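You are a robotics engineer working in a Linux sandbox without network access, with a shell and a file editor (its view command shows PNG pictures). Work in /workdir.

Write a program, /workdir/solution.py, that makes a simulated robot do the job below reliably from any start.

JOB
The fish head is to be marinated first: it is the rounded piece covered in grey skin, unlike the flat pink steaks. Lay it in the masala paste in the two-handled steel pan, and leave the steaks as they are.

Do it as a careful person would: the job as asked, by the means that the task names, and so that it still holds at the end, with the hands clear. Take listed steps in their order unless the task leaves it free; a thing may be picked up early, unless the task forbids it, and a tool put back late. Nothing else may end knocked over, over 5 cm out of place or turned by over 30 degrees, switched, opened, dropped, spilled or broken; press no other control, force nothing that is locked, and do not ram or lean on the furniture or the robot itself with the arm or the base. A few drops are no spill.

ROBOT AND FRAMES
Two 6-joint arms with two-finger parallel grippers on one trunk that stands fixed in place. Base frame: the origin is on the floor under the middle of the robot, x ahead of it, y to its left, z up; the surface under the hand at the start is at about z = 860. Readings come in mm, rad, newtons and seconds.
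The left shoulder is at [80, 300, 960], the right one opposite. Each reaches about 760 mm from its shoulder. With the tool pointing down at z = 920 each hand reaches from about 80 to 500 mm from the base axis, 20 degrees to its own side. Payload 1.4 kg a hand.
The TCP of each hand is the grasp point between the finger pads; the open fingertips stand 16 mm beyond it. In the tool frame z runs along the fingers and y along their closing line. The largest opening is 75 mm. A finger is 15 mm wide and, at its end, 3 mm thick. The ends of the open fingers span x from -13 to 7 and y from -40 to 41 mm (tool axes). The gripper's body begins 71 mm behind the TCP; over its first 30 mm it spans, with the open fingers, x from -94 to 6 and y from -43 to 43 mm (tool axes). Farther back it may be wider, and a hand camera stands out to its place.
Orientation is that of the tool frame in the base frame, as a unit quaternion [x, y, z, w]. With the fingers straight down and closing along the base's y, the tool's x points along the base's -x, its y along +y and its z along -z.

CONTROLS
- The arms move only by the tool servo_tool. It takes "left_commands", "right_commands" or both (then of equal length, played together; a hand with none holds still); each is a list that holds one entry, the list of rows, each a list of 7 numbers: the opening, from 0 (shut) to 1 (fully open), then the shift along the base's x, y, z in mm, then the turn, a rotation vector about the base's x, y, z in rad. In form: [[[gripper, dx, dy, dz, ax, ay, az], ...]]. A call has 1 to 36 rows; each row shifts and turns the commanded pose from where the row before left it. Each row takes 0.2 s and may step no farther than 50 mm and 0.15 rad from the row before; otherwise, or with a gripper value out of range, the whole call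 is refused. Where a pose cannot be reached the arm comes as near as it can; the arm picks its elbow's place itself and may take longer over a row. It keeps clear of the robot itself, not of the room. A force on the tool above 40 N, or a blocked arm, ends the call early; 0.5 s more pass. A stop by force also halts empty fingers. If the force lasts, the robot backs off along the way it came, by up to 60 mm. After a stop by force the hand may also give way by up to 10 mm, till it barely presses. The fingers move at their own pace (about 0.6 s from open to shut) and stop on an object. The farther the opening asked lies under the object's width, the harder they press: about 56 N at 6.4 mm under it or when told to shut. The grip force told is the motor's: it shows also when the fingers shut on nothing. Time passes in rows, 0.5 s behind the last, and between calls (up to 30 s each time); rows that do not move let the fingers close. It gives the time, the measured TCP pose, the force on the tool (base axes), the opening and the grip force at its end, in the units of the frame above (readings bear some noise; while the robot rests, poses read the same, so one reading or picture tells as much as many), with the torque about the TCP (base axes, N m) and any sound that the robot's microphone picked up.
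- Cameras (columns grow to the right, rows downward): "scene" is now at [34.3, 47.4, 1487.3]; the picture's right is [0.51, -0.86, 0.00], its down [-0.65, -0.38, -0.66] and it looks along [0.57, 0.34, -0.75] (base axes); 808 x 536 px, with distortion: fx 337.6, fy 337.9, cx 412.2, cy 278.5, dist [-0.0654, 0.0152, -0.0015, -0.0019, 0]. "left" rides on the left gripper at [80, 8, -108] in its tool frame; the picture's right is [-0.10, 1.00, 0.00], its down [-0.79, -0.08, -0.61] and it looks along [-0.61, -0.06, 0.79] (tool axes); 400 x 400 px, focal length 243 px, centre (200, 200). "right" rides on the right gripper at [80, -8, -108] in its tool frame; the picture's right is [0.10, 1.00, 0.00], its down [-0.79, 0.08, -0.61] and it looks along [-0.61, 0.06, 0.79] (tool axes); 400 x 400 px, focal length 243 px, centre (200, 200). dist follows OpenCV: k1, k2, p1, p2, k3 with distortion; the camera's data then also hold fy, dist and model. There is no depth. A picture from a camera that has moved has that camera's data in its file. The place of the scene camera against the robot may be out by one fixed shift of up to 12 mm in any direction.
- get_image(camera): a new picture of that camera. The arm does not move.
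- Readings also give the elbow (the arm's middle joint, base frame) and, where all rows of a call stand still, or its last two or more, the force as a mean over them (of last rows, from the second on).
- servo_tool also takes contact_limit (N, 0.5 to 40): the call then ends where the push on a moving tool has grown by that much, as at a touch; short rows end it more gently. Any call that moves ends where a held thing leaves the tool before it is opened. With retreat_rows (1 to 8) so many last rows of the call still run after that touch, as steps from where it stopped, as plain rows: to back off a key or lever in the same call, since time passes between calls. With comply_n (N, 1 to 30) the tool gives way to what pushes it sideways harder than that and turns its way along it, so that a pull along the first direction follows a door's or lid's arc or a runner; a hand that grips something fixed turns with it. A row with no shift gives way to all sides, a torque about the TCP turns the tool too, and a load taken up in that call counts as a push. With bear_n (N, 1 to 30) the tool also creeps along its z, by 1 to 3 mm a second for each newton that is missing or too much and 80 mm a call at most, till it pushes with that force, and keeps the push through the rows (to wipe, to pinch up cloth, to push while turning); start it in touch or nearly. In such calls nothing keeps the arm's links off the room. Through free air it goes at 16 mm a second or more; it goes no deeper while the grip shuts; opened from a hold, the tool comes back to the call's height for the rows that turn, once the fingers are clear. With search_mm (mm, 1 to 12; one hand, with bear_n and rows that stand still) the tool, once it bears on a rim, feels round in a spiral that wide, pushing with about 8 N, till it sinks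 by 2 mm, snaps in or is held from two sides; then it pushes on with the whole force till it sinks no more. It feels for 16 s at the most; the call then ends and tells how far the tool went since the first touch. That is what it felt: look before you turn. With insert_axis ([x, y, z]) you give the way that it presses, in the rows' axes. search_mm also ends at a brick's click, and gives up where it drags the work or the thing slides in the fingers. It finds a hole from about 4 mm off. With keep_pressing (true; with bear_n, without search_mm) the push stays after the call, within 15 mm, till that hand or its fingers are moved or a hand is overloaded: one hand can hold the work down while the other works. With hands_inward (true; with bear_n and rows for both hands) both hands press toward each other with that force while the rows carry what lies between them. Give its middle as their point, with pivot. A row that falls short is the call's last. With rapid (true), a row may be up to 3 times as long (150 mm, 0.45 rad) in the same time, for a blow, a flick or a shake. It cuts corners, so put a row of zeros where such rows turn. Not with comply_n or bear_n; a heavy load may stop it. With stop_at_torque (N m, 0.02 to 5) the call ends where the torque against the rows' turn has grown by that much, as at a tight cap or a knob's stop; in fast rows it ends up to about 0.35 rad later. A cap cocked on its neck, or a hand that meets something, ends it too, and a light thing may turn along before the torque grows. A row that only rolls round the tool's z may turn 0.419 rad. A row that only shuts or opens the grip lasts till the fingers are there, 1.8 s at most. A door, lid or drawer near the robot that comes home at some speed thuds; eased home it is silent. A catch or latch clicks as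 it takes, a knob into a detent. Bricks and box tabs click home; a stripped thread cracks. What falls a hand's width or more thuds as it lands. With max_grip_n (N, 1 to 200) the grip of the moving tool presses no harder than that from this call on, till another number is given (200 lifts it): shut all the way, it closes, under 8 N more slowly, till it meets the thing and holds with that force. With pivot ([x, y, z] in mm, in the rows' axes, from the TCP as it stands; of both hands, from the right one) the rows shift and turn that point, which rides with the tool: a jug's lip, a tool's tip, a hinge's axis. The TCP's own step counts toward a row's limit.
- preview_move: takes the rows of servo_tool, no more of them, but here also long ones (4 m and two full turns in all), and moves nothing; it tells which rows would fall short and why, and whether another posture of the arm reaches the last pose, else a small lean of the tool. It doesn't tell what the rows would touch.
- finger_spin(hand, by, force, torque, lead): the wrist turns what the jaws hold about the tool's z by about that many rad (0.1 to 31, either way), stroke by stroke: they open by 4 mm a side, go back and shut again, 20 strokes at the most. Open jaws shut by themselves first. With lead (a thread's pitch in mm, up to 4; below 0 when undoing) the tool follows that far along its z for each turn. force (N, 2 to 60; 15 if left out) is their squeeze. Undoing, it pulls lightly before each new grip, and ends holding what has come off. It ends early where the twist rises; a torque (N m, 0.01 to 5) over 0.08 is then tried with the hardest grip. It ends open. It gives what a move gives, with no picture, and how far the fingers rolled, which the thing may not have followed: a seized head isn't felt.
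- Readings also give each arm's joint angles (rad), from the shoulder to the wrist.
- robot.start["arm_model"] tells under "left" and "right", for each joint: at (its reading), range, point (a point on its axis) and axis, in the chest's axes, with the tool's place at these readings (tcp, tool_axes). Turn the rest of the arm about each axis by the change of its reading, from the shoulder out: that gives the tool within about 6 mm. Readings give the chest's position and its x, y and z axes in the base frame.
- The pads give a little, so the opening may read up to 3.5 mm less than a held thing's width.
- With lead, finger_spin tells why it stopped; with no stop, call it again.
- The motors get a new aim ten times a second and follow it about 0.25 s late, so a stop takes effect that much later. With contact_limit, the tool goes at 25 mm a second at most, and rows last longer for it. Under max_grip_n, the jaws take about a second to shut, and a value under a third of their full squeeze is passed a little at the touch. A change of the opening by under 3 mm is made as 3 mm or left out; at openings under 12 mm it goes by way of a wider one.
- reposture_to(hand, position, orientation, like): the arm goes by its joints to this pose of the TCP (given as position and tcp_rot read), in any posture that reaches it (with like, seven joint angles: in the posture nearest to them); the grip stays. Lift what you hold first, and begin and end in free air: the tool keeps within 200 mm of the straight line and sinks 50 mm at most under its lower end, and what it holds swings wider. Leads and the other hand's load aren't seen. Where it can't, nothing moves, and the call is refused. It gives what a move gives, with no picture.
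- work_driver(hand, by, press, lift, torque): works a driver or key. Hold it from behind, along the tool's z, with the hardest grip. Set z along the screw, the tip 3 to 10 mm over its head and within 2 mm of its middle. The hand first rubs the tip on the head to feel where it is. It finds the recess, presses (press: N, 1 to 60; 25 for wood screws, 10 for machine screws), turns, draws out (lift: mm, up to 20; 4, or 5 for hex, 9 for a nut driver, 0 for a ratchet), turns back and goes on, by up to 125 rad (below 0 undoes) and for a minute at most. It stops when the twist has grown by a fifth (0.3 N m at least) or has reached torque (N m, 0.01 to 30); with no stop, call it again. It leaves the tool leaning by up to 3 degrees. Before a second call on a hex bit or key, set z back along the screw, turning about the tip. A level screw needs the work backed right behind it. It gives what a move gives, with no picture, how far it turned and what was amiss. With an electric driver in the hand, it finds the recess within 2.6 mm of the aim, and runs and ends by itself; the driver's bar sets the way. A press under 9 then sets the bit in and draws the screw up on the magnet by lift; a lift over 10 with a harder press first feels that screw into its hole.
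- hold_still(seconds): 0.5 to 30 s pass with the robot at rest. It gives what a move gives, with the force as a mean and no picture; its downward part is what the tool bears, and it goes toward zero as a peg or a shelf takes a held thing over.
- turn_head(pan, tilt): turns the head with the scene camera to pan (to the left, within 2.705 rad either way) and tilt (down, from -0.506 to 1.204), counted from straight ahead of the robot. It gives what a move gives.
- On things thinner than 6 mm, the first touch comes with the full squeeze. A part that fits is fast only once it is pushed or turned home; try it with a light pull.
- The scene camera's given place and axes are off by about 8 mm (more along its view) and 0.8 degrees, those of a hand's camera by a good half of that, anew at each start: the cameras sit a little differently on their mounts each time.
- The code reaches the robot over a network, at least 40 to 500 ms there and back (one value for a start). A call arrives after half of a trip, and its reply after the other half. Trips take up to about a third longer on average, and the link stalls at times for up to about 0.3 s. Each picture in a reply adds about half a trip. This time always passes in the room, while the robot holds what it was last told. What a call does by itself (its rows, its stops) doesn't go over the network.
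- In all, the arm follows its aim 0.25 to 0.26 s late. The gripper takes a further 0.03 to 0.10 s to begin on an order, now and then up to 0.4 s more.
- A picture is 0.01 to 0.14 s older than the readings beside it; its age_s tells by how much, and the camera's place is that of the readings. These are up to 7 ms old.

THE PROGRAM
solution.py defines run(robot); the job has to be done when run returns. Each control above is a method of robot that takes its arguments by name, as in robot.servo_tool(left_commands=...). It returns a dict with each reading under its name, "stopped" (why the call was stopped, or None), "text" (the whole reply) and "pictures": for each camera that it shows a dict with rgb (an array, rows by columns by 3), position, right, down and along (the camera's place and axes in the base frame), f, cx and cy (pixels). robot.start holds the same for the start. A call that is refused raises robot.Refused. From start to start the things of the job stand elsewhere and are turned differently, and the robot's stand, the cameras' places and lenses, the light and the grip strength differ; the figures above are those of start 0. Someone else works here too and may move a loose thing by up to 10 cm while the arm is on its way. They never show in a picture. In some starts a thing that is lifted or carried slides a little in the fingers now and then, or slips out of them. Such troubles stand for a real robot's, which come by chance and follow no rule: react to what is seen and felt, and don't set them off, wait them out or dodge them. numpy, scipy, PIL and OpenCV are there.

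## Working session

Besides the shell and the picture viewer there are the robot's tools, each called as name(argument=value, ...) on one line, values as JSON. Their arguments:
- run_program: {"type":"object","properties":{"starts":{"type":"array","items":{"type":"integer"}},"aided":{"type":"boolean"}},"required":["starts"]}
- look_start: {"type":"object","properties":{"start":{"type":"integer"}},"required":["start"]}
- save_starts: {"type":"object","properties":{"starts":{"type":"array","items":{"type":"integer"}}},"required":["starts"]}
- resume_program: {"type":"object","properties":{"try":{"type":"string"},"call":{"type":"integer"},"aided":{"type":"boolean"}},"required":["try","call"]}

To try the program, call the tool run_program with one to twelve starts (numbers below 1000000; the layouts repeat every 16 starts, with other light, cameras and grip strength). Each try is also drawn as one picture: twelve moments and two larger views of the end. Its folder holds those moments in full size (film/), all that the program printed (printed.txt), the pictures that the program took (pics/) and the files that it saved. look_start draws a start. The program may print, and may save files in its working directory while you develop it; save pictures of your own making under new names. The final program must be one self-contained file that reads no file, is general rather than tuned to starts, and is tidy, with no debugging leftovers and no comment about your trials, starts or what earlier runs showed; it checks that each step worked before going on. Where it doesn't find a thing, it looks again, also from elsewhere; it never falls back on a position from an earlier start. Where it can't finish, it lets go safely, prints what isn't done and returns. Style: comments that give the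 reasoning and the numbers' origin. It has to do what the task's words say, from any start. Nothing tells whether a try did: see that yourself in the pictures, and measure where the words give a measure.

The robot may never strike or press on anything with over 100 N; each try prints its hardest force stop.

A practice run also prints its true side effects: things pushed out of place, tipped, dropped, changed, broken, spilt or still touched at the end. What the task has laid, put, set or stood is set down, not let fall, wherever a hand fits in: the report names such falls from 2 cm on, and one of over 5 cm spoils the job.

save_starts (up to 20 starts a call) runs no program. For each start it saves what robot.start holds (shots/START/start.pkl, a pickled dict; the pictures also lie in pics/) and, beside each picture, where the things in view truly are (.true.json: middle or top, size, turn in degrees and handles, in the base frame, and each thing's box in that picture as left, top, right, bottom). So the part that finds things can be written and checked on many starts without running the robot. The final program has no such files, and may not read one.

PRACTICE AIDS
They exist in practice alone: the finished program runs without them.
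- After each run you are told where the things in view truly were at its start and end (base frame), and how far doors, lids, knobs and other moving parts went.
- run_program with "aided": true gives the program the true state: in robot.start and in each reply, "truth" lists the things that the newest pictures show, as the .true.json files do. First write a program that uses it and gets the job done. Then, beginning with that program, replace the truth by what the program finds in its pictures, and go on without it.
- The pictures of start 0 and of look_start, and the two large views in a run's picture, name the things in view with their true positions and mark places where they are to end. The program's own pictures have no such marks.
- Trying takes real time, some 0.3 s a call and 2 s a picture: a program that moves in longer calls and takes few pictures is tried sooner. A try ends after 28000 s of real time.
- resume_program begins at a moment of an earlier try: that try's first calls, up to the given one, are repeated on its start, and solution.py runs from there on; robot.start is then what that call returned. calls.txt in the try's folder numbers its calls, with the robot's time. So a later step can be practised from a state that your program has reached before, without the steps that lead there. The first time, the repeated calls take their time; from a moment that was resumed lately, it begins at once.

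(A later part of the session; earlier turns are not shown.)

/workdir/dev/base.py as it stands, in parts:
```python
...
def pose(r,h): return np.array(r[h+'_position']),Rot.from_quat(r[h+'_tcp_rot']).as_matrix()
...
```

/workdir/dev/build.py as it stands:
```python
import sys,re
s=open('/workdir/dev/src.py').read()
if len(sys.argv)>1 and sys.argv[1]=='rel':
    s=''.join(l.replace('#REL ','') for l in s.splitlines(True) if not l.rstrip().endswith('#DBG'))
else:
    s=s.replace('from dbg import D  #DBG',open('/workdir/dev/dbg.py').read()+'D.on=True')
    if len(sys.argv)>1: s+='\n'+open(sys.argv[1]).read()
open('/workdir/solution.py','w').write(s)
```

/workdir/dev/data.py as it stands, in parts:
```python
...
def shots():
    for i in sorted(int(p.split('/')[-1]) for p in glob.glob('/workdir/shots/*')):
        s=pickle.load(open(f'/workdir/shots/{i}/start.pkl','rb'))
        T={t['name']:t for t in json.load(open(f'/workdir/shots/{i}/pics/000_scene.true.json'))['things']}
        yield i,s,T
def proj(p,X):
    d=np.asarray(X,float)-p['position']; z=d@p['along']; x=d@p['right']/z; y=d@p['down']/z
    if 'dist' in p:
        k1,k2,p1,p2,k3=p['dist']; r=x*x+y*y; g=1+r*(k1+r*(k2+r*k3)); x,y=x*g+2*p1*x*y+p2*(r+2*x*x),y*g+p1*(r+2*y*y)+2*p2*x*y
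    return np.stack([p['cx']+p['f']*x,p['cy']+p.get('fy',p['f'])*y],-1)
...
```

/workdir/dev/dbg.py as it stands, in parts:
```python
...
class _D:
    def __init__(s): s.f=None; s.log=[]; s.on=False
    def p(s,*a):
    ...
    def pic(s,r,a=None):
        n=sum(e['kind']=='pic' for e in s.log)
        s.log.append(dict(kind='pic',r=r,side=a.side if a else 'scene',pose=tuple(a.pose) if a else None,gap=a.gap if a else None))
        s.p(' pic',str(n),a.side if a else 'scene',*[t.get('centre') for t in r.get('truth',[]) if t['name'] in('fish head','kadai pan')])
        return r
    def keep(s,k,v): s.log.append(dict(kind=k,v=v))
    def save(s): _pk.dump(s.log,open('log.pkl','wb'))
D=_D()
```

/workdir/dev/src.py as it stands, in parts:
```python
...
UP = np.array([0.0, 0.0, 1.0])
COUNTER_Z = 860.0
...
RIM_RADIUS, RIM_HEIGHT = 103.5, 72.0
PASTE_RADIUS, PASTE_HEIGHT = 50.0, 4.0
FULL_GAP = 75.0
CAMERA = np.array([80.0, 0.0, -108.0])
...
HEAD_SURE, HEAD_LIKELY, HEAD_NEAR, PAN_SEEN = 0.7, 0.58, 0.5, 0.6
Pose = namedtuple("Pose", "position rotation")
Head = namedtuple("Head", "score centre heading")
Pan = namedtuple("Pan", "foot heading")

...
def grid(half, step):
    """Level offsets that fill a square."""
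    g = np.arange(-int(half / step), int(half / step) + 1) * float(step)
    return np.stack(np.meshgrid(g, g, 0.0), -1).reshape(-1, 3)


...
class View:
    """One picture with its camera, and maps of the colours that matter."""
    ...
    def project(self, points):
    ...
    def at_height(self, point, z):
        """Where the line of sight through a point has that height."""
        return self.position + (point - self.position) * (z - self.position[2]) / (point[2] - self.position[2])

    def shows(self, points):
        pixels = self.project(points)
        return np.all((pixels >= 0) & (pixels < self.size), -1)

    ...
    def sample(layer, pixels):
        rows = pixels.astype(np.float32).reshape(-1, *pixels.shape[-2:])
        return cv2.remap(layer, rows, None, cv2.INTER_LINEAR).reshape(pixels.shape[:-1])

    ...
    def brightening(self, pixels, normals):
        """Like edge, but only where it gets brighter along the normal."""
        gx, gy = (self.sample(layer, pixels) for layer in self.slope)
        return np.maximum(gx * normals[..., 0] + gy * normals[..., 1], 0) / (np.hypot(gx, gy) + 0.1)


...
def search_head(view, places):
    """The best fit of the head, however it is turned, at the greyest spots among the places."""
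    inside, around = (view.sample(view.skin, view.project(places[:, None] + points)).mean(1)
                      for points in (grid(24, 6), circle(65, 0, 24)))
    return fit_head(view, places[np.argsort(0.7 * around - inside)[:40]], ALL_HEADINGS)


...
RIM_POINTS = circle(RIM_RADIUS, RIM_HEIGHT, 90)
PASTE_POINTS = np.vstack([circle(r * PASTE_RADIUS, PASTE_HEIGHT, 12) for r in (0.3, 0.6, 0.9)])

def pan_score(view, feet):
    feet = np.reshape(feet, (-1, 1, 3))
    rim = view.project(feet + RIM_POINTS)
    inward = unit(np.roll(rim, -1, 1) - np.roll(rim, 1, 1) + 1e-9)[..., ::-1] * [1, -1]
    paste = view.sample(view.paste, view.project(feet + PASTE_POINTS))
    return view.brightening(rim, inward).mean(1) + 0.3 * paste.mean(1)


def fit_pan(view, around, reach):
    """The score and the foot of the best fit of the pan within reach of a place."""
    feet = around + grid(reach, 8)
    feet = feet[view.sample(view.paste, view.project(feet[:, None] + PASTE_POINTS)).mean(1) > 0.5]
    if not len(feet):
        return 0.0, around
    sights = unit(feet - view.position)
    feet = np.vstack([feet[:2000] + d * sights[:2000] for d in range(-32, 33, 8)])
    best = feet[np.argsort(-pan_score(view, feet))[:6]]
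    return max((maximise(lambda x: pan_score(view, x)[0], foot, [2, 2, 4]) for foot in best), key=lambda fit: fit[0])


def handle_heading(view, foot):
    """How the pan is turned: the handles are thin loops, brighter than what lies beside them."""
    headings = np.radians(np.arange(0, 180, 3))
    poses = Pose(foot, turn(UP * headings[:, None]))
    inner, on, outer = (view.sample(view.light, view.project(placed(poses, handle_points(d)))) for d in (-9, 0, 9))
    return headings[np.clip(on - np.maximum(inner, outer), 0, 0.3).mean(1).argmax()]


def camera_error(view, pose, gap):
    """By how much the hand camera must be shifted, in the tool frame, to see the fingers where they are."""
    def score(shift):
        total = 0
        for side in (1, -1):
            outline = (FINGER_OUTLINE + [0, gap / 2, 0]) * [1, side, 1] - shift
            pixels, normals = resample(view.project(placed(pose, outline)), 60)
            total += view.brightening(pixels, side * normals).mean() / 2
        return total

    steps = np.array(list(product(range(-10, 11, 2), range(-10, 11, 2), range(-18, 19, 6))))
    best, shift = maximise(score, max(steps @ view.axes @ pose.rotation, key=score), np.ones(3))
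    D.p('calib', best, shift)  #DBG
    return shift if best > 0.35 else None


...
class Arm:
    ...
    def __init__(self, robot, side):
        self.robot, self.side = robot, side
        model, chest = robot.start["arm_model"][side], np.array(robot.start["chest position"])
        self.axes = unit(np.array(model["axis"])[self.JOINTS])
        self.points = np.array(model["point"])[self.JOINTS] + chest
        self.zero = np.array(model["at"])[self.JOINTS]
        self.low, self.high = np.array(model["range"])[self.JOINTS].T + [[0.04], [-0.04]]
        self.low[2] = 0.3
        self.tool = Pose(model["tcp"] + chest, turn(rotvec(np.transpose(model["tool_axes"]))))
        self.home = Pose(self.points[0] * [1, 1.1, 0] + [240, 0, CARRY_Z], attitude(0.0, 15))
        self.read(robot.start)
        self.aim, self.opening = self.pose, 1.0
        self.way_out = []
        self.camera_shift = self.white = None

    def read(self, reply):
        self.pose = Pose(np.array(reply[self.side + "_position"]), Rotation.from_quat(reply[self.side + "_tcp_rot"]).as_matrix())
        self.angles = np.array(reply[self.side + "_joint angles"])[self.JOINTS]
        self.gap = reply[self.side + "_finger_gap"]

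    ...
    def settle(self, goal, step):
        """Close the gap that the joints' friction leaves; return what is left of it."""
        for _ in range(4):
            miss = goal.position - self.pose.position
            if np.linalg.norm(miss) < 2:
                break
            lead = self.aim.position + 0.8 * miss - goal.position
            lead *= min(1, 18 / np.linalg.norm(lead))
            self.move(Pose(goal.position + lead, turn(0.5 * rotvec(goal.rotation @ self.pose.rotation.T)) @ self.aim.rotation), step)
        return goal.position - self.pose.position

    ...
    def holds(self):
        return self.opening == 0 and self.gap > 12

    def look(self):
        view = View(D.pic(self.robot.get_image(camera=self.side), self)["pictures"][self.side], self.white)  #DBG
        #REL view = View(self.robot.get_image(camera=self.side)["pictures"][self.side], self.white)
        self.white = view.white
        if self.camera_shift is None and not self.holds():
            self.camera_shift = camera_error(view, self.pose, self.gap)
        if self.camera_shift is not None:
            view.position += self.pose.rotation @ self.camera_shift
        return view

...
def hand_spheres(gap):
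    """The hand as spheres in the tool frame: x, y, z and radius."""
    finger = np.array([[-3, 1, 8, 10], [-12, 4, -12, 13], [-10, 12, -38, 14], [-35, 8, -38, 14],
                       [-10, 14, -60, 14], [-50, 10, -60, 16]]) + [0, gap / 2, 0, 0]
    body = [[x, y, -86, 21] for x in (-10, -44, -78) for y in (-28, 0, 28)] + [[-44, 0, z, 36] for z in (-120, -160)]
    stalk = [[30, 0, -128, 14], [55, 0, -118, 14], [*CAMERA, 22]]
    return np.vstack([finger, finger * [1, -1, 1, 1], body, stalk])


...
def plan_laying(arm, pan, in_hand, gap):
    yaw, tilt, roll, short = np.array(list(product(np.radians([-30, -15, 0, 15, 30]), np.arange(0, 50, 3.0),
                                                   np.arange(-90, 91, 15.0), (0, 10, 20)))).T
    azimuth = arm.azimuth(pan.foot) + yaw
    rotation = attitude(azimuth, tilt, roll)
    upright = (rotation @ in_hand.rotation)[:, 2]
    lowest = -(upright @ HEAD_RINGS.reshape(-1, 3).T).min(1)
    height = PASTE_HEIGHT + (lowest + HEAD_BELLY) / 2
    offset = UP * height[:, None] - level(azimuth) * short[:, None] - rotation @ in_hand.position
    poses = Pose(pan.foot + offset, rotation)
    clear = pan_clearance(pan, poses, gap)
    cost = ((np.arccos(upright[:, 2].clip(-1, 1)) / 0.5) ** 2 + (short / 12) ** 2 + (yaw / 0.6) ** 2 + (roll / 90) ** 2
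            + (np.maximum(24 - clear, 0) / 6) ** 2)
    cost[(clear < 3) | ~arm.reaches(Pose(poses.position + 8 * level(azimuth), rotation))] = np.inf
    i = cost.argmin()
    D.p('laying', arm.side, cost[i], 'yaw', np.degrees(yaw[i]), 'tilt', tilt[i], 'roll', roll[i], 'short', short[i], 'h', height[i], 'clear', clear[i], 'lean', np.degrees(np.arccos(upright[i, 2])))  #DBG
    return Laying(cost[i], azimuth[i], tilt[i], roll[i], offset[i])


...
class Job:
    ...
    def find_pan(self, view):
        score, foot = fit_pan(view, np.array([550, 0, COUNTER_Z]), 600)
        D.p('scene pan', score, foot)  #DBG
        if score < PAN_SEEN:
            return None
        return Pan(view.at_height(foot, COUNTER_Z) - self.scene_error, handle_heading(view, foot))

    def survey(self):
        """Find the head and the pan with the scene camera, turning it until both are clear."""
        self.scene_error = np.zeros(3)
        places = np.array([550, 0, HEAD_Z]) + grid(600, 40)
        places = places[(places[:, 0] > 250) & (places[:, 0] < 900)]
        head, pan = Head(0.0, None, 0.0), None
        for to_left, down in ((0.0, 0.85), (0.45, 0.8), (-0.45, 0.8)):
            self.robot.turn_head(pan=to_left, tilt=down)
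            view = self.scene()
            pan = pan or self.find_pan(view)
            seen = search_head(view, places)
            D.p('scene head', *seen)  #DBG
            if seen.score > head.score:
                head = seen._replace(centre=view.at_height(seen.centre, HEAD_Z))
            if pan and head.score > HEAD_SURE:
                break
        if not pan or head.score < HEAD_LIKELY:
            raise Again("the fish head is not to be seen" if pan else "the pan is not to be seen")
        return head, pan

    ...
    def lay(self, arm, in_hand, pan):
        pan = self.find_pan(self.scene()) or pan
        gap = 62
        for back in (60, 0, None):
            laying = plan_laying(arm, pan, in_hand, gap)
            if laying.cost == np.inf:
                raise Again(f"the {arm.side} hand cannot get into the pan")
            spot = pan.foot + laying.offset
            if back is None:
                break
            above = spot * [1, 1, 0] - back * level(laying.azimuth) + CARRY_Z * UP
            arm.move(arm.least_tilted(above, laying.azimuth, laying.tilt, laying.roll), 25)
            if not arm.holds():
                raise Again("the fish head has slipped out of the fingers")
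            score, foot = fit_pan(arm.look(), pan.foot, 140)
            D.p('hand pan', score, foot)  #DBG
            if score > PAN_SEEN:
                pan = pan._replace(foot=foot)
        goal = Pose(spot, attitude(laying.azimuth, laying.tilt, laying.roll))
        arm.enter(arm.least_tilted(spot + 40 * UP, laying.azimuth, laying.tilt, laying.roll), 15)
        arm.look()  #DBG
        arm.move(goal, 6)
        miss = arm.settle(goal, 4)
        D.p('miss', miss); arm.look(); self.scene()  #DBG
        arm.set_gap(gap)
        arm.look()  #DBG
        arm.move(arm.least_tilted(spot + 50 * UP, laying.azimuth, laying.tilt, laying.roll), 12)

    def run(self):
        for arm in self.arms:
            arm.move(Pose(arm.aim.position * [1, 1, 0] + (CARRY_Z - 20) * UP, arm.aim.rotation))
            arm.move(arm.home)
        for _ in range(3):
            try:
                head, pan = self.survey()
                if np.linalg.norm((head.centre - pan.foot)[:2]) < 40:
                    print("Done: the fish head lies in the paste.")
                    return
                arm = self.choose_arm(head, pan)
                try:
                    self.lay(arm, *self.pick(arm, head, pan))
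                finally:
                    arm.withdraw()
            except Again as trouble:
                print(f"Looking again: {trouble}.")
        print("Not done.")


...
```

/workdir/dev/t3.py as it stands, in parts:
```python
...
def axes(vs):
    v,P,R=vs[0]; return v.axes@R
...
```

View /workdir/view/m.png

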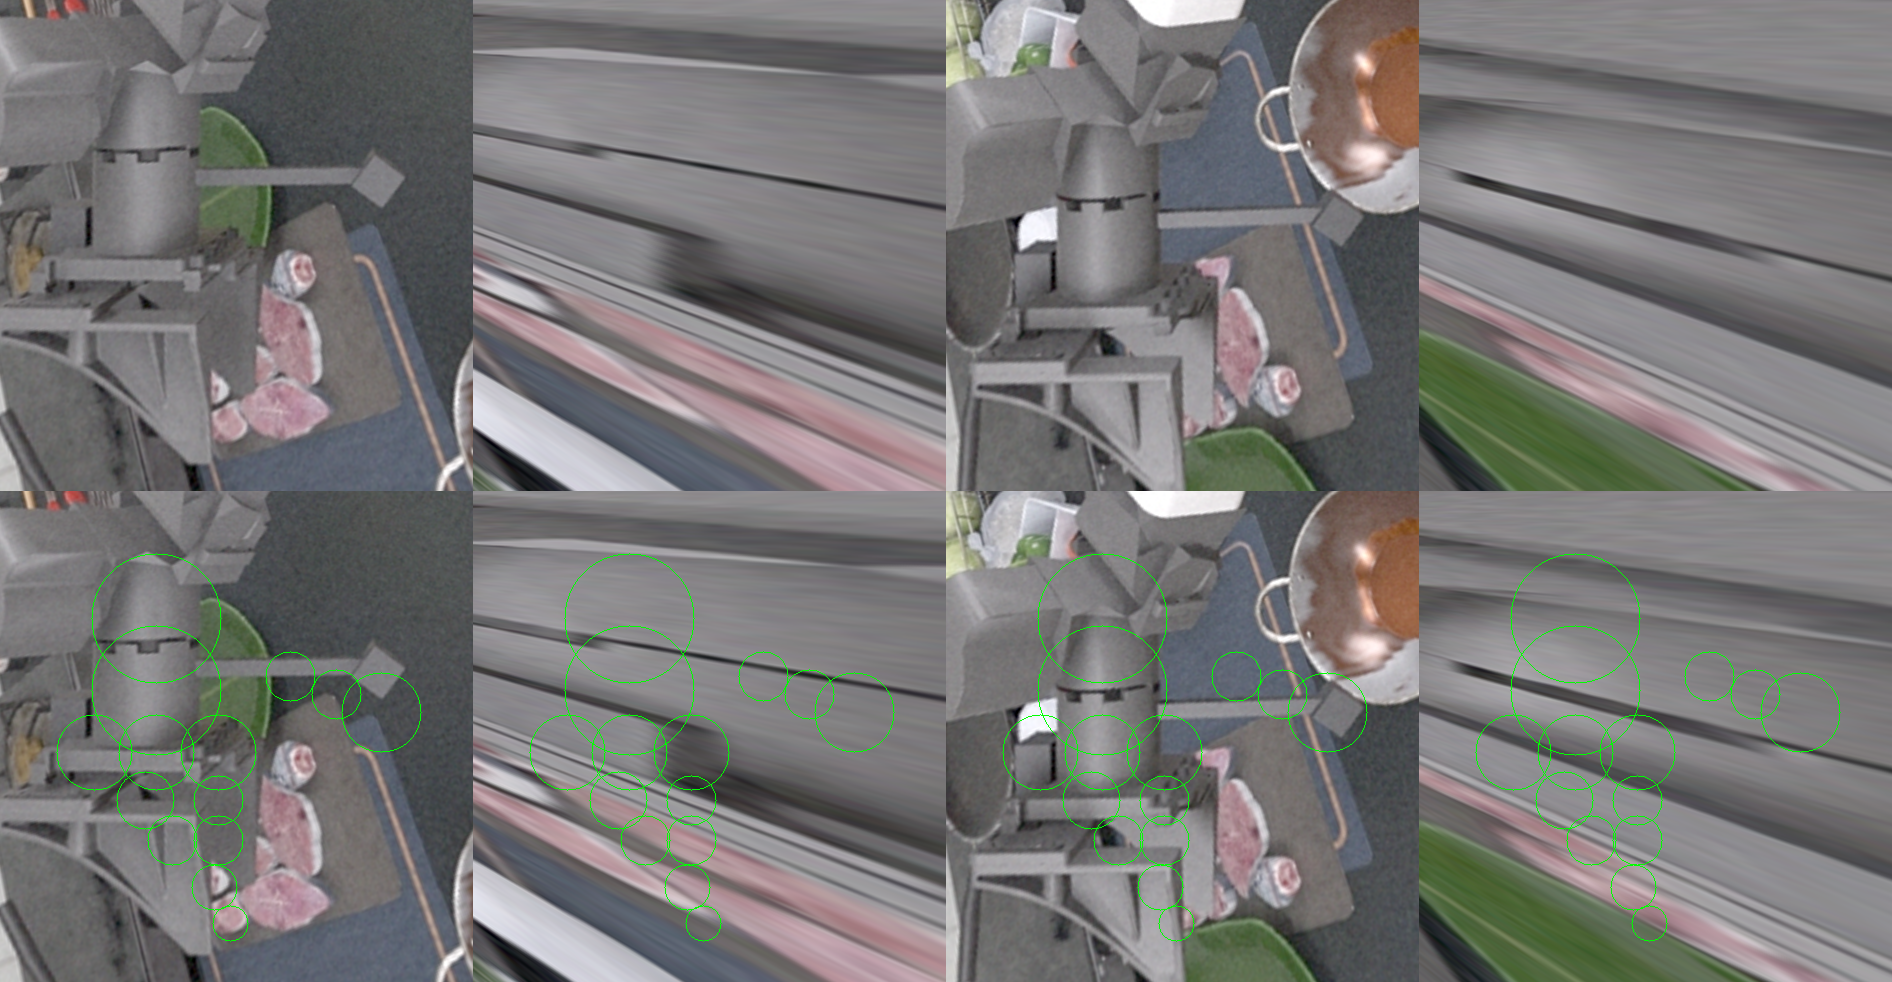

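```bash
cd /workdir/dev; python - <<'E'
s=open('src.py').read()
s=s.replace("""[-10, 14, -60, 14], [-50, 10, -60, 16]])""","""[-10, 14, -60, 14], [-40, 12, -60, 16], [-70, 10, -60, 16]])""")
s=s.replace("""stalk = [[30, 0, -128, 14], [55, 0, -118, 14], [*CAMERA, 22]]""","""stalk = [[x, y, -117, 8] for x in range(0, 70, 12) for y in (-8, 8)] + [[87, y, -117, 18] for y in (-8, 8)]""")
open('src.py','w').write(s)
E
python build.py
```

```text
(no output)
```

run_program(starts=[2,49,52], aided=true)

```text
start 2: the program ran to its end; ended at 133 s after 69 calls; force stops 0; side effects: none; picture: runs/011_start2/film.png
truly, at the start (base frame, mm): fish head middle [707.0, 55.0, 877.0]; kadai top [406.0, -161.0, 864.0], turned 75.0 degrees; cumin cup middle [613.0, -399.0, 885.0], turned -90.0 degrees; kadai pan middle [406.0, -161.0, 907.0], turned 75.0 degrees; chilli cup middle [674.0, -409.0, 885.0], turned -90.0 degrees; round spice box middle [674.0, -409.0, 890.0], turned -90.0 degrees; coriander cup middle [713.0, -361.0, 885.0], turned -90.0 degrees; black pepper cup middle [696.0, -467.0, 884.0], turned -90.0 degrees; spice spoon middle [737.0, -431.0, 907.0], turned -110.0 degrees; blue work mat middle [784.0, -133.0, 861.0], turned -90.0 degrees; top counter unit drawer middle [521.0, 585.0, 736.0], slid to 0.0 (shut 0.0, open 475.0); semolina plate middle [715.0, 480.0, 873.0], turned -90.0 degrees; large fish steak middle [789.0, -75.0, 872.0]; spice box lid middle [626.0, -651.0, 874.0], turned -90.0 degrees; bag of flour middle [511.0, 134.0, 568.0], turned -90.0 degrees; large fish steak middle [748.0, -3.0, 871.0]
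truly, at the end (base frame, mm): fish head middle [415.0, -179.0, 878.0]; kadai top [406.0, -161.0, 864.0], turned 75.0 degrees; kadai pan middle [406.0, -161.0, 907.0], turned 75.0 degrees; cumin cup middle [613.0, -399.0, 885.0], turned -90.0 degrees; mustard cup middle [652.0, -351.0, 885.0], turned -90.0 degrees; garam masala cup middle [635.0, -458.0, 885.0], turned -90.0 degrees; chilli cup middle [674.0, -409.0, 885.0], turned -90.0 degrees; round spice box middle [674.0, -409.0, 890.0], turned -90.0 degrees; coriander cup middle [713.0, -361.0, 885.0], turned -90.0 degrees; top counter unit drawer middle [521.0, 585.0, 736.0], slid to 0.0 (shut 0.0, open 475.0); black pepper cup middle [696.0, -467.0, 884.0], turned -90.0 degrees
truly, parts that move: top counter unit drawer slides from 0 (shut) to 475 (open) mm: 0 at the start, 0 to 0 on the way, 0 at the end; left stove knob turns from 0 (shut) to 170 (open) degrees: 0 at the start, 0 to 0 on the way, 0 at the end; right stove knob turns from 0 (shut) to 170 (open) degrees: 0 at the start, 0 to 0 on the way, 0 at the end; left counter cupboard door turns from 0 (shut) to 108 (open) degrees: 0 at the start, 0 to 0 on the way, 0 at the end
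Looking again: the hand camera does not show the fish head where it lay.
Looking again: the hand camera does not show the fish head where it lay.
Not done.

start 49: the program ran to its end; ended at 125 s after 63 calls; force stops 0; side effects: none; picture: runs/011_start49/film.png
truly, at the start (base frame, mm): fish head middle [707.0, -145.0, 877.0]; kadai top [384.0, -183.0, 864.0], turned 3.0 degrees; kadai pan middle [384.0, -183.0, 907.0], turned 3.0 degrees; top counter unit drawer middle [521.0, 385.0, 736.0], slid to 0.0 (shut 0.0, open 475.0); large fish steak middle [748.0, -203.0, 871.0]; blue work mat middle [784.0, -333.0, 861.0], turned -90.0 degrees; large fish steak middle [789.0, -275.0, 872.0]; steel chopping board middle [787.0, -200.0, 862.0], turned -90.0 degrees; cumin cup middle [613.0, -599.0, 885.0], turned -90.0 degrees; semolina plate middle [715.0, 280.0, 873.0], turned -90.0 degrees; second counter unit drawer middle [521.0, 385.0, 591.0], slid to 0.0 (shut 0.0, open 475.0); medium fish steak middle [822.0, -220.0, 871.0]; coriander cup middle [713.0, -561.0, 885.0], turned -90.0 degrees; small fish steak middle [806.0, -145.0, 873.0]; chilli cup middle [674.0, -609.0, 885.0], turned -90.0 degrees; round spice box middle [674.0, -609.0, 890.0], turned -90.0 degrees
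truly, at the end (base frame, mm): fish head middle [392.0, -180.0, 878.0]; kadai top [384.0, -183.0, 864.0], turned 3.0 degrees; kadai pan middle [384.0, -183.0, 907.0], turned 3.0 degrees; top counter unit drawer middle [521.0, 385.0, 736.0], slid to 0.0 (shut 0.0, open 475.0); mustard cup middle [652.0, -551.0, 885.0], turned -90.0 degrees; semolina plate middle [715.0, 280.0, 873.0], turned -90.0 degrees
truly, parts that move: top counter unit drawer slides from 0 (shut) to 475 (open) mm: 0 at the start, 0 to 0 on the way, 0 at the end; second counter unit drawer slides from 0 (shut) to 475 (open) mm: 0 at the start, 0 to 0 on the way, 0 at the end; left stove knob turns from 0 (shut) to 170 (open) degrees: 0 at the start, 0 to 0 on the way, 0 at the end; right stove knob turns from 0 (shut) to 170 (open) degrees: 0 at the start, 0 to 0 on the way, 0 at the end; left counter cupboard door turns from 0 (shut) to 108 (open) degrees: 0 at the start, 0 to 0 on the way, 0 at the end
Looking again: the fish head is not to be seen.
Looking again: the hand camera does not show the fish head where it lay.
Not done.

start 52: the program ran to its end; ended at 117 s after 57 calls; force stops 0; side effects: none; picture: runs/011_start52/film.png
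truly, at the start (base frame, mm): fish head middle [757.0, 105.0, 877.0]; kadai top [460.0, -27.0, 864.0], turned -93.0 degrees; cumin cup middle [663.0, -349.0, 885.0], turned -90.0 degrees; kadai pan middle [460.0, -27.0, 907.0], turned -93.0 degrees; mustard cup middle [702.0, -301.0, 885.0], turned -90.0 degrees; chilli cup middle [724.0, -359.0, 885.0], turned -90.0 degrees; round spice box middle [724.0, -359.0, 890.0], turned -90.0 degrees; coriander cup middle [763.0, -311.0, 885.0], turned -90.0 degrees; black pepper cup middle [746.0, -417.0, 884.0], turned -90.0 degrees; bag of flour middle [561.0, 184.0, 568.0], turned -90.0 degrees; turmeric cup middle [785.0, -369.0, 885.0], turned -90.0 degrees; spice spoon middle [787.0, -381.0, 907.0], turned -110.0 degrees; top counter unit drawer middle [571.0, 635.0, 736.0], slid to 0.0 (shut 0.0, open 475.0); spice box lid middle [676.0, -601.0, 874.0], turned -90.0 degrees; semolina plate middle [765.0, 530.0, 873.0], turned -90.0 degrees
truly, at the end (base frame, mm): fish head middle [469.0, -31.0, 878.0]; kadai top [460.0, -27.0, 864.0], turned -93.0 degrees; kadai pan middle [460.0, -27.0, 907.0], turned -93.0 degrees; cumin cup middle [663.0, -349.0, 885.0], turned -90.0 degrees; garam masala cup middle [685.0, -408.0, 885.0], turned -90.0 degrees; mustard cup middle [702.0, -301.0, 885.0], turned -90.0 degrees; chilli cup middle [724.0, -359.0, 885.0], turned -90.0 degrees
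truly, parts that move: top counter unit drawer slides from 0 (shut) to 475 (open) mm: 0 at the start, 0 to 0 on the way, 0 at the end; left stove knob turns from 0 (shut) to 170 (open) degrees: 0 at the start, 0 to 0 on the way, 0 at the end; right stove knob turns from 0 (shut) to 170 (open) degrees: 0 at the start, 0 to 0 on the way, 0 at the end; left counter cupboard door turns from 0 (shut) to 108 (open) degrees: 0 at the start, 0 to 0 on the way, 0 at the end
Looking again: the pan is not to be seen.
Looking again: the pan is not to be seen.
Not done.
```

```bash
cd /workdir; head -75 runs/011_start2/log.txt | cut -c1-130; for s in 49 52; do echo; grep -v -e ' mv' -e ' pic' runs/011_start$s/log.txt | head -22| cut -c1-130; done
cat > dev/mm.py <<'E'
import sys,pickle,numpy as np,cv2
sys.path.insert(0,'/workdir/dev')
from data import proj
# usage: mm.py 3,4,5 dirs...   (scene pictures are cropped round the head, or round x,y given as env C)
import os
idx=[int(i) for i in sys.argv[1].split(',')]; o=[]
for d in sys.argv[2:]:
    L=[e for e in pickle.load(open(d+'/log.pkl','rb')) if e['kind']=='pic']; row=[]
    for i in idx:
        im=np.zeros((400,400,3),np.uint8)
        if i<len(L):
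            p=list(L[i]['r']['pictures'].values())[0]; im=p['rgb'][::-1,::-1,::-1]
            if L[i]['side']=='scene':
                t=[t['centre'] for t in L[i]['r'].get('truth',[]) if t['name']=='fish head']
                c=proj(p,t[0] if t else [550,0,880]); w=160 if t else 300
                im=cv2.resize(cv2.getRectSubPix(p['rgb'][...,::-1].copy(),(w,w),tuple(map(float,c))),(400,400),interpolation=cv2.INTER_CUBIC)
        row.append(im)
    o.append(np.hstack(row))
im=np.vstack(o); s=min(1,1900/im.shape[1])
cv2.imwrite('/workdir/view/m.png',cv2.resize(im,None,fx=s,fy=s,interpolation=cv2.INTER_AREA))
E
python dev/mm.py 5,6,11,12,14,16,17 runs/011_start2 runs/011_start49 runs/011_start52
```

```text
 mv l 1.50 [396 301 1000] err [0.0 -0.1 -3.9] gap 75 F [-3.3 0.5 -3.6]  
 mv l 2.80 [300 330 1020] err [1.3 0.2 1.3] gap 75 F [2.3 -1.3 3.2]  
 mv r 4.20 [496 -301 998] err [0.6 0.6 -4.1] gap 75 F [-4.8 -0.1 -2.9]  
 mv r 6.00 [300 -330 1020] err [1.0 2.6 0.3] gap 75 F [4.1 1.0 2.4]  
 pic 0 scene [707 55 877] [406 -161 907]
scene pan 1.12 [416 -148 861]
scene head 0.91 [710 64 880] -0.03
 mv l 14 [300 330 1020] err [0.9 0.3 0.9] gap 75 F [1.0 -0.4 0.8]  
 mv l 17 [553 122 1037] err [-5.4 2.7 2.0] gap 75 F [-10.4 4.3 -6.1]  
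 pic 1 left [707 55 877] [406 -161 907]
calib 0.69 [-5.2 -3.2 4.2]
far 0.84 [704 60 872] -0.01
 pic 2 scene [707 55 877] [406 -161 907]
scene pan 1.13 [417 -148 861]
grasp left 5.49 yaw -15 tilt 52 short 11 h 8.00 gap 69 room 9.33 clear 182
 mv l 25 [634 110 995] err [-3.3 -0.4 -0.4] gap 75 F [10.4 -3.7 4.6]  
 pic 3 left [707 55 877] [406 -161 907]
near 0.85 [703 64 867] -0.10
grasp left 5.24 yaw -15 tilt 52 short 11 h 8.00 gap 67 room 9.17 clear 184
 mv l 29 [670 87 940] err [-1.8 5.1 9.1] gap 75 F [-2.3 0.2 1.9]  
 pic 4 left [707 55 877] [406 -161 907]
near 0.79 [710 57 873] -0.08
grasp left 5.13 yaw -15 tilt 52 short 11 h 8.00 gap 67 room 9.32 clear 184
head 0.79 [706 60 873] -0.06
 mv l 33 [670 87 940] err [-2.0 3.1 -0.8] gap 68 F [-4.4 1.5 -1.5]  
 mv l 35 [685 74 906] err [0.2 2.9 7.3] gap 68 F [4.2 0.1 1.8]  
 mv l 36 [697 66 881] err [1.9 2.5 10.4] gap 68 F [0.2 1.5 2.4]  
 mv l 38 [696 64 873] err [1.7 2.5 5.4] gap 68 F [-3.6 2.2 1.0]  
 mv l 38 [695 63 875] err [1.4 1.7 2.9] gap 68 F [-4.4 2.9 -0.4]  
 mv l 39 [696 64 878] err [-0.4 2.0 -2.0] gap 68 F [2.2 -0.7 1.0]  
 mv l 40 [697 64 882] err [0.4 1.3 -3.3] gap 68 F [-4.8 1.1 -0.6]  
miss [-0.4 0.7 2.4]
 pic 5 left [707 55 877] [406 -161 907]
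 mv l 44 [697 64 882] err [-0.8 0.2 -4.2] gap 34 F [-0.6 0.9 -1.3]  
 pic 6 left [708 56 879] [406 -161 907]
 mv l 46 [670 87 940] err [-4.6 -2.5 -10.5] gap 34 F [10.4 -3.9 -0.6]  
 pic 7 left [676 72 925] [406 -161 907]
 mv l 48 [634 110 995] err [-1.0 -1.6 -14.8] gap 34 F [9.9 -3.3 0.0]  
 pic 8 left [646 95 975] [406 -161 907]
 mv l 50 [553 122 1037] err [1.9 0.8 -7.6] gap 34 F [8.6 -2.6 2.4]  
 pic 9 left [573 116 1024] [406 -161 907]
 pic 10 scene [573 116 1024] [406 -161 907]
scene pan 1.12 [416 -148 861]
laying left 0.61 yaw 0.00 tilt 30 roll 0.00 short 0.00 h 19 clear 23 lean 22
 mv l 57 [364 -101 1020] err [-0.8 3.6 0.3] gap 34 F [1.8 -0.9 0.4]  
 pic 11 left [371 -116 1008] [406 -161 907]
hand pan 0.75 [413 -165 852]
laying left 0.61 yaw 0.00 tilt 30 roll 0.00 short 0.00 h 19 clear 23 lean 22
 mv l 61 [406 -160 1020] err [0.5 2.7 -0.6] gap 34 F [5.2 -6.7 3.8]  
 pic 12 left [415 -176 1008] [406 -161 907]
hand pan 0.44 [451 -205 825]
laying left 0.61 yaw 0.00 tilt 30 roll 0.00 short 0.00 h 19 clear 23 lean 22
 mv l 66 [406 -160 920] err [-0.8 2.9 1.3] gap 34 F [-7.6 10.9 -3.9]  
 pic 13 left [412 -174 908] [406 -161 907]
 mv l 68 [406 -160 880] err [2.2 -1.6 5.8] gap 34 F [3.3 -4.2 3.2]  
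 mv l 69 [404 -159 875] err [3.1 -3.0 9.1] gap 34 F [0.8 1.1 2.0]  
 mv l 70 [403 -157 871] err [4.3 -4.0 12.3] gap 34 F [-6.2 6.3 0.0]  
 mv l 71 [402 -156 868] err [5.2 -5.5 13.9] gap 34 F [4.1 -5.4 4.9]  
 mv l 71 [401 -155 866] err [6.2 -6.5 15.7] gap 34 F [2.9 -3.2 3.1]  
miss [-1.2 1.3 -2.3]
 pic 14 left [416 -180 878] [406 -161 907]
 pic 15 scene [406 -161 907]
 mv l 75 [401 -155 866] err [3.7 -8.2 16.0] gap 62 F [-2.8 3.8 0.6]  
 pic 16 left [406 -161 907]
 mv l 77 [406 -160 930] err [-2.8 2.4 -11.7] gap 62 F [1.5 -2.5 0.6]  
 mv l 78 [406 -160 1020] err [0.1 -1.6 -6.0] gap 62 F [-1.6 2.5 -1.9]  
 mv l 82 [300 330 1020] err [1.9 1.2 0.0] gap 62 F [0.1 -1.0 -1.2]  
 pic 17 scene [415 -179 878] [406 -161 907]
scene pan 0.98 [417 -148 861]
scene head 0.60 [450 555 866] 3.98
 pic 18 scene [415 -179 878] [406 -161 907]
scene head 0.56 [433 522 876] 2.26
 pic 19 scene [415 -179 878] [406 -161 907]
scene head 0.54 [409 -86 885] 3.20
 mv l 100 [300 330 1020] err [1.0 0.6 -0.1] gap 72 F [1.4 -0.2 0.1]  

scene pan 1.15 [372 -172 857]
scene head 0.89 [677 -132 887] 0.02
calib 0.56 [-6.0 4.7 5.9]
far 0.90 [706 -139 889] 0.08
scene pan 1.15 [372 -172 856]
grasp right 6.23 yaw -35 tilt 54 short 8.00 h 8.00 gap 63 room 6.20 clear 55
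near 0.86 [703 -144 888] 0.00
grasp right 5.74 yaw -35 tilt 54 short 8.00 h 8.00 gap 62 room 6.79 clear 51
near 0.78 [704 -148 887] -0.02
grasp right 5.63 yaw -35 tilt 54 short 8.00 h 8.00 gap 62 room 6.76 clear 51
head 0.78 [704 -147 887] 0.01
miss [-0.8 0.9 -4.1]
scene pan 1.15 [372 -172 856]
laying right 0.86 yaw 0.00 tilt 36 roll 0.00 short 0.00 h 19 clear 20 lean 18
hand pan 0.68 [391 -178 862]
laying right 0.87 yaw 0.00 tilt 36 roll 0.00 short 0.00 h 19 clear 20 lean 18
hand pan 0.50 [406 -186 862]
laying right 0.87 yaw 0.00 tilt 36 roll 0.00 short 0.00 h 19 clear 20 lean 18
miss [-1.7 -0.4 -0.8]
scene pan 0.99 [372 -172 857]
scene head 0.55 [872 -369 887] 3.68
scene head 0.57 [869 -485 881] 3.20

scene pan 1.12 [456 -23.8 886]
scene head 0.86 [775 112 885] -0.01
calib 0.65 [-1.2 1.7 2.4]
far 0.85 [748 110 878] -0.05
scene pan 1.12 [456 -23.7 886]
grasp left 5.53 yaw -15 tilt 58 short 14 h 8.00 gap 64 room 9.65 clear 127
near 0.83 [755 110 879] -0.05
grasp left 5.85 yaw -10 tilt 58 short 17 h 8.00 gap 62 room 9.98 clear 126
near 0.78 [758 105 877] -0.05
grasp left 6.46 yaw -5.00 tilt 58 short 20 h 8.00 gap 62 room 10 clear 117
head 0.78 [756 107 878] -0.05
miss [0.2 0.3 -0.9]
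scene pan 1.12 [456 -23.8 885]
laying left 0.45 yaw 0.00 tilt 39 roll 0.00 short 0.00 h 19 clear 24 lean 19
hand pan 0.89 [464 -27.0 862]
laying left 0.45 yaw 0.00 tilt 39 roll 0.00 short 0.00 h 19 clear 24 lean 19
hand pan 0.63 [469 -24.9 862]
laying left 0.45 yaw 0.00 tilt 39 roll 0.00 short 0.00 h 19 clear 24 lean 19
miss [0.7 -0.1 0.1]
scene pan 0.35 [454 -27.1 848]
scene head 0.61 [438 561 872] 4.08
scene pan 0.34 [486 11.1 871]
```

View /workdir/view/m.png

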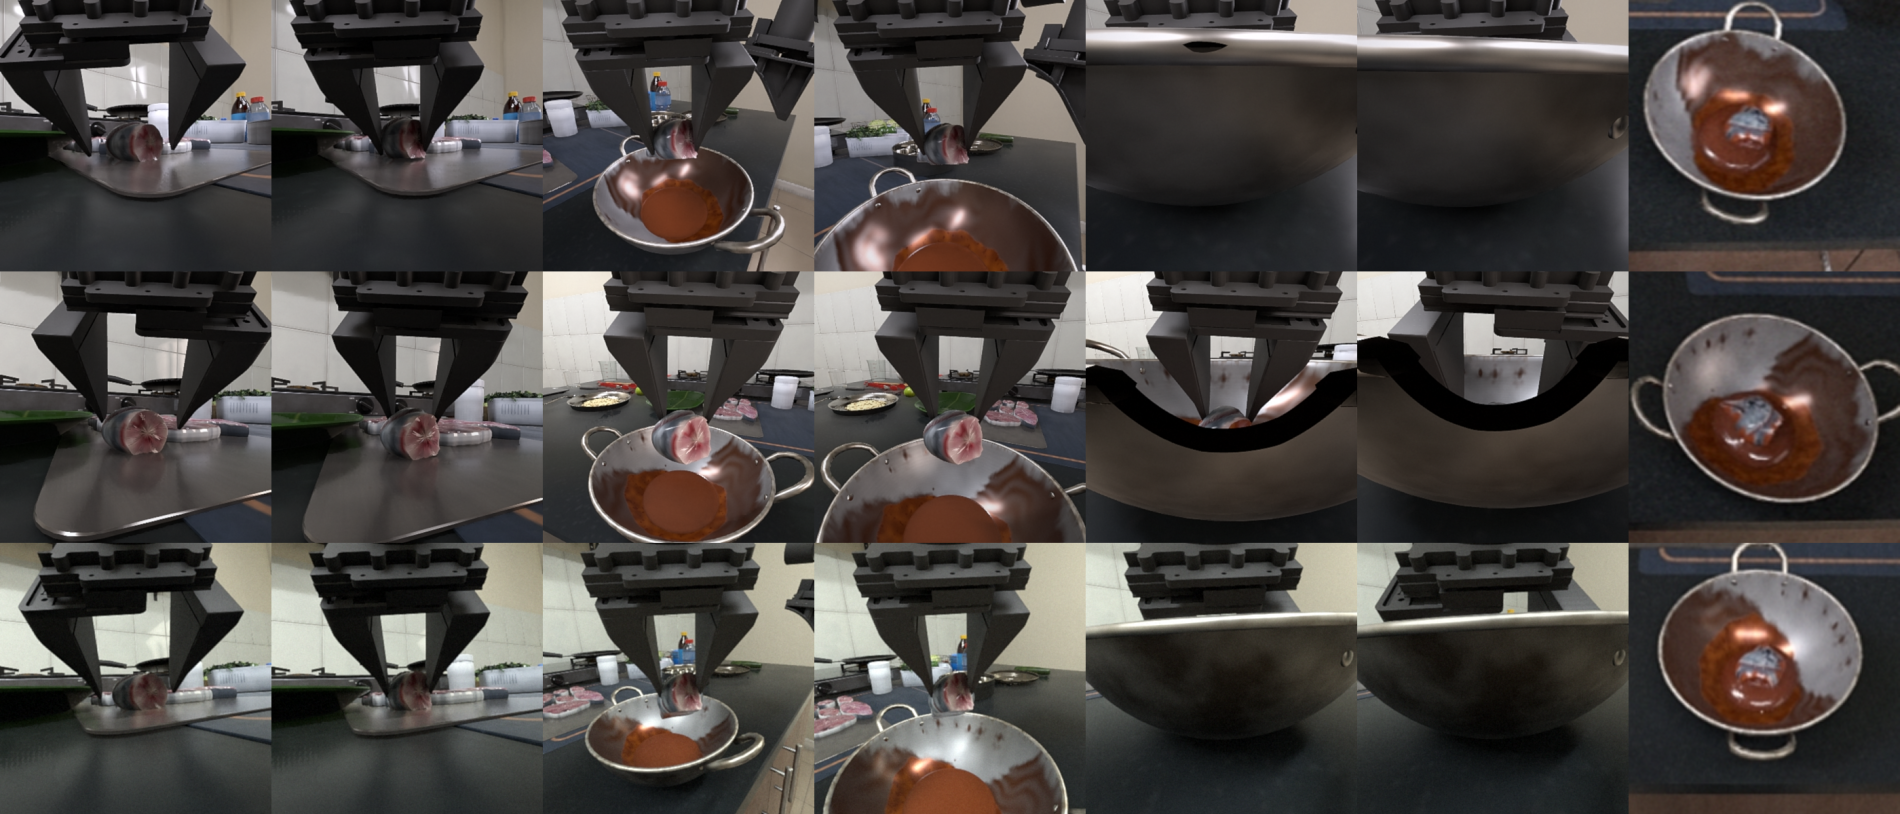

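```bash
cd /workdir/dev; python - <<'E'
s=open('src.py').read()
def rep(a,b):
    global s
    assert s.count(a)==1,(s.count(a),a); s=s.replace(a,b)
rep("""    return view.brightening(rim, inward).mean(1) + 0.3 * paste.mean(1)
""","""    seen = np.maximum(view.shows(feet + RIM_POINTS).sum(1), len(RIM_POINTS) / 2)
    return view.brightening(rim, inward).sum(1) / seen + 0.2 * paste.mean(1)
""")
rep("PASTE_POINTS)).mean(1) > 0.5]","PASTE_POINTS)).mean(1) > 0.3]")
rep("PASTE_RADIUS, PASTE_HEIGHT = 50.0, 4.0","PASTE_RADIUS, PASTE_HEIGHT, FLOOR_HEIGHT = 50.0, 9.0, 4.0")
rep("height = PASTE_HEIGHT + (lowest","height = FLOOR_HEIGHT + (lowest")
rep("for r in (0.3, 0.6, 0.9)])","for r in (0.5, 0.75, 0.95)])")
rep("def camera_error(",'''def fish_in_paste(view, foot):
    """The area of the paste, in square mm, that is covered by skin or flesh."""
    offsets = grid(PASTE_RADIUS, 2)
    offsets = offsets[np.linalg.norm(offsets, axis=1) < PASTE_RADIUS - 5]
    return 4 * view.sample(view.skin + view.flesh, view.project(foot + PASTE_HEIGHT * UP + offsets)).sum()


def camera_error(''')
rep("""        self.aim, self.opening = self.pose, 1.0
""","""        camera = robot.start["pictures"][side]
        self.mount = Pose((camera["position"] - self.pose.position) @ self.pose.rotation,
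                          np.array([camera["right"], camera["down"], camera["along"]]) @ self.pose.rotation)
        self.aim, self.opening = self.pose, 1.0
""")
rep("""        if self.camera_shift is None and not self.holds():
            self.camera_shift = camera_error(view, self.pose, self.gap)
        if self.camera_shift is not None:
            view.position += self.pose.rotation @ self.camera_shift
""","""        rotation = view.axes.T @ self.mount.rotation
        if self.camera_shift is None and not self.holds():
            self.camera_shift = camera_error(view, Pose(view.position - rotation @ self.mount.position, rotation), self.gap)
        if self.camera_shift is not None:
            view.position += rotation @ self.camera_shift
""")
rep("""        return Pan(view.at_height(foot, COUNTER_Z) - self.scene_error, handle_heading(view, foot))
""","""        D.p('cover', fish_in_paste(view, foot))  #DBG
        rim = view.at_height(foot + RIM_HEIGHT * UP, COUNTER_Z + RIM_HEIGHT)
        return Pan(rim - RIM_HEIGHT * UP - self.scene_error, handle_heading(view, foot), fish_in_paste(view, foot) > 500)
""")
rep('"foot heading")','"foot heading filled")')
rep("""            seen = search_head(view, places)
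            D.p('scene""","""            if pan and pan.filled:
                return None, pan
            seen = search_head(view, places)
            D.p('scene""")
rep("if np.linalg.norm((head.centre - pan.foot)[:2]) < 40:","if pan.filled:")
rep("for back in (60, 0, None):","for back in (80, 0, None):")
rep("            if score > PAN_SEEN:\n                pan = pan._replace","            if score > PAN_SEEN and back:\n                pan = pan._replace")
rep("self.aim.position + 0.8 * miss","self.aim.position + 0.7 * miss")
open('src.py','w').write(s)
s=open('dbg.py').read()
rep("""if t['name'] in('fish head','kadai pan')])""","""if t['name'] in('fish head','kadai pan')],*s.moved(r))""")
rep("    def keep(","""    def moved(s,r):
        o=[]
        for t in r.get('truth',[]):
            if 'centre' in t and t['name'] not in('fish head',):
                c=_np.array(t['centre']); k=s.first.setdefault(t['name'],[]); d=[_np.linalg.norm(c-x) for x in k]
                if not d or (min(d)>25 and 'steak' in t['name']): k.append(c)
                elif min(d)>1.5: o+=['MOVED',t['name'],c-k[int(_np.argmin(d))]]
        return o
    def keep(""")
rep("s.on=False","s.on=False; s.first={}")
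open('dbg.py','w').write(s)
E
cat > t7.py <<'E'
from data import *
from src import *
o=[]
for i,s,T in shots():
    v=View(s['pictures']['scene']); sc,f=fit_pan(v,np.array([550,0,860.]),600); K=np.array(T['kadai pan']['centre'])*[1,1,0]+[0,0,860]
    o.append([sc,fish_in_paste(v,f),*(f-K)])
o=np.array(o); print(o.mean(0).round(2),o.min(0).round(2),o.max(0).round(2),np.sort(o[:,1]).round()[-8:])
for d in glob.glob('../runs/011*'):
    L=[e for e in pickle.load(open(d+'/log.pkl','rb')) if e['kind']=='pic']
    for i in (17,18,19):
        v=View(L[i]['r']['pictures']['scene']); sc,f=fit_pan(v,np.array([550,0,860.]),600); print(d,round(sc,2),f.round(),round(fish_in_paste(v,f)))
E
python t7.py; python build.py
```

```text
[ 1.02  0.03 -5.85  1.5  11.68] [  0.98   0.   -24.99 -16.94 -11.9 ] [ 1.06  0.55 13.81 24.03 30.1 ] [0. 0. 0. 0. 0. 0. 0. 1.]
../runs/011_start52 0.91 [456. -23. 886.] 2854
../runs/011_start52 0.91 [454. -22. 880.] 2887
../runs/011_start52 0.91 [458. -27. 889.] 2783
../runs/011_start49 0.96 [ 372. -172.  857.] 2683
../runs/011_start49 0.97 [ 372. -172.  853.] 2582
../runs/011_start49 0.97 [ 374. -173.  858.] 2608
../runs/011_start2 0.93 [ 417. -148.  861.] 2312
../runs/011_start2 0.94 [ 412. -144.  859.] 2211
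../runs/011_start2 0.93 [ 421. -155.  864.] 2382
```

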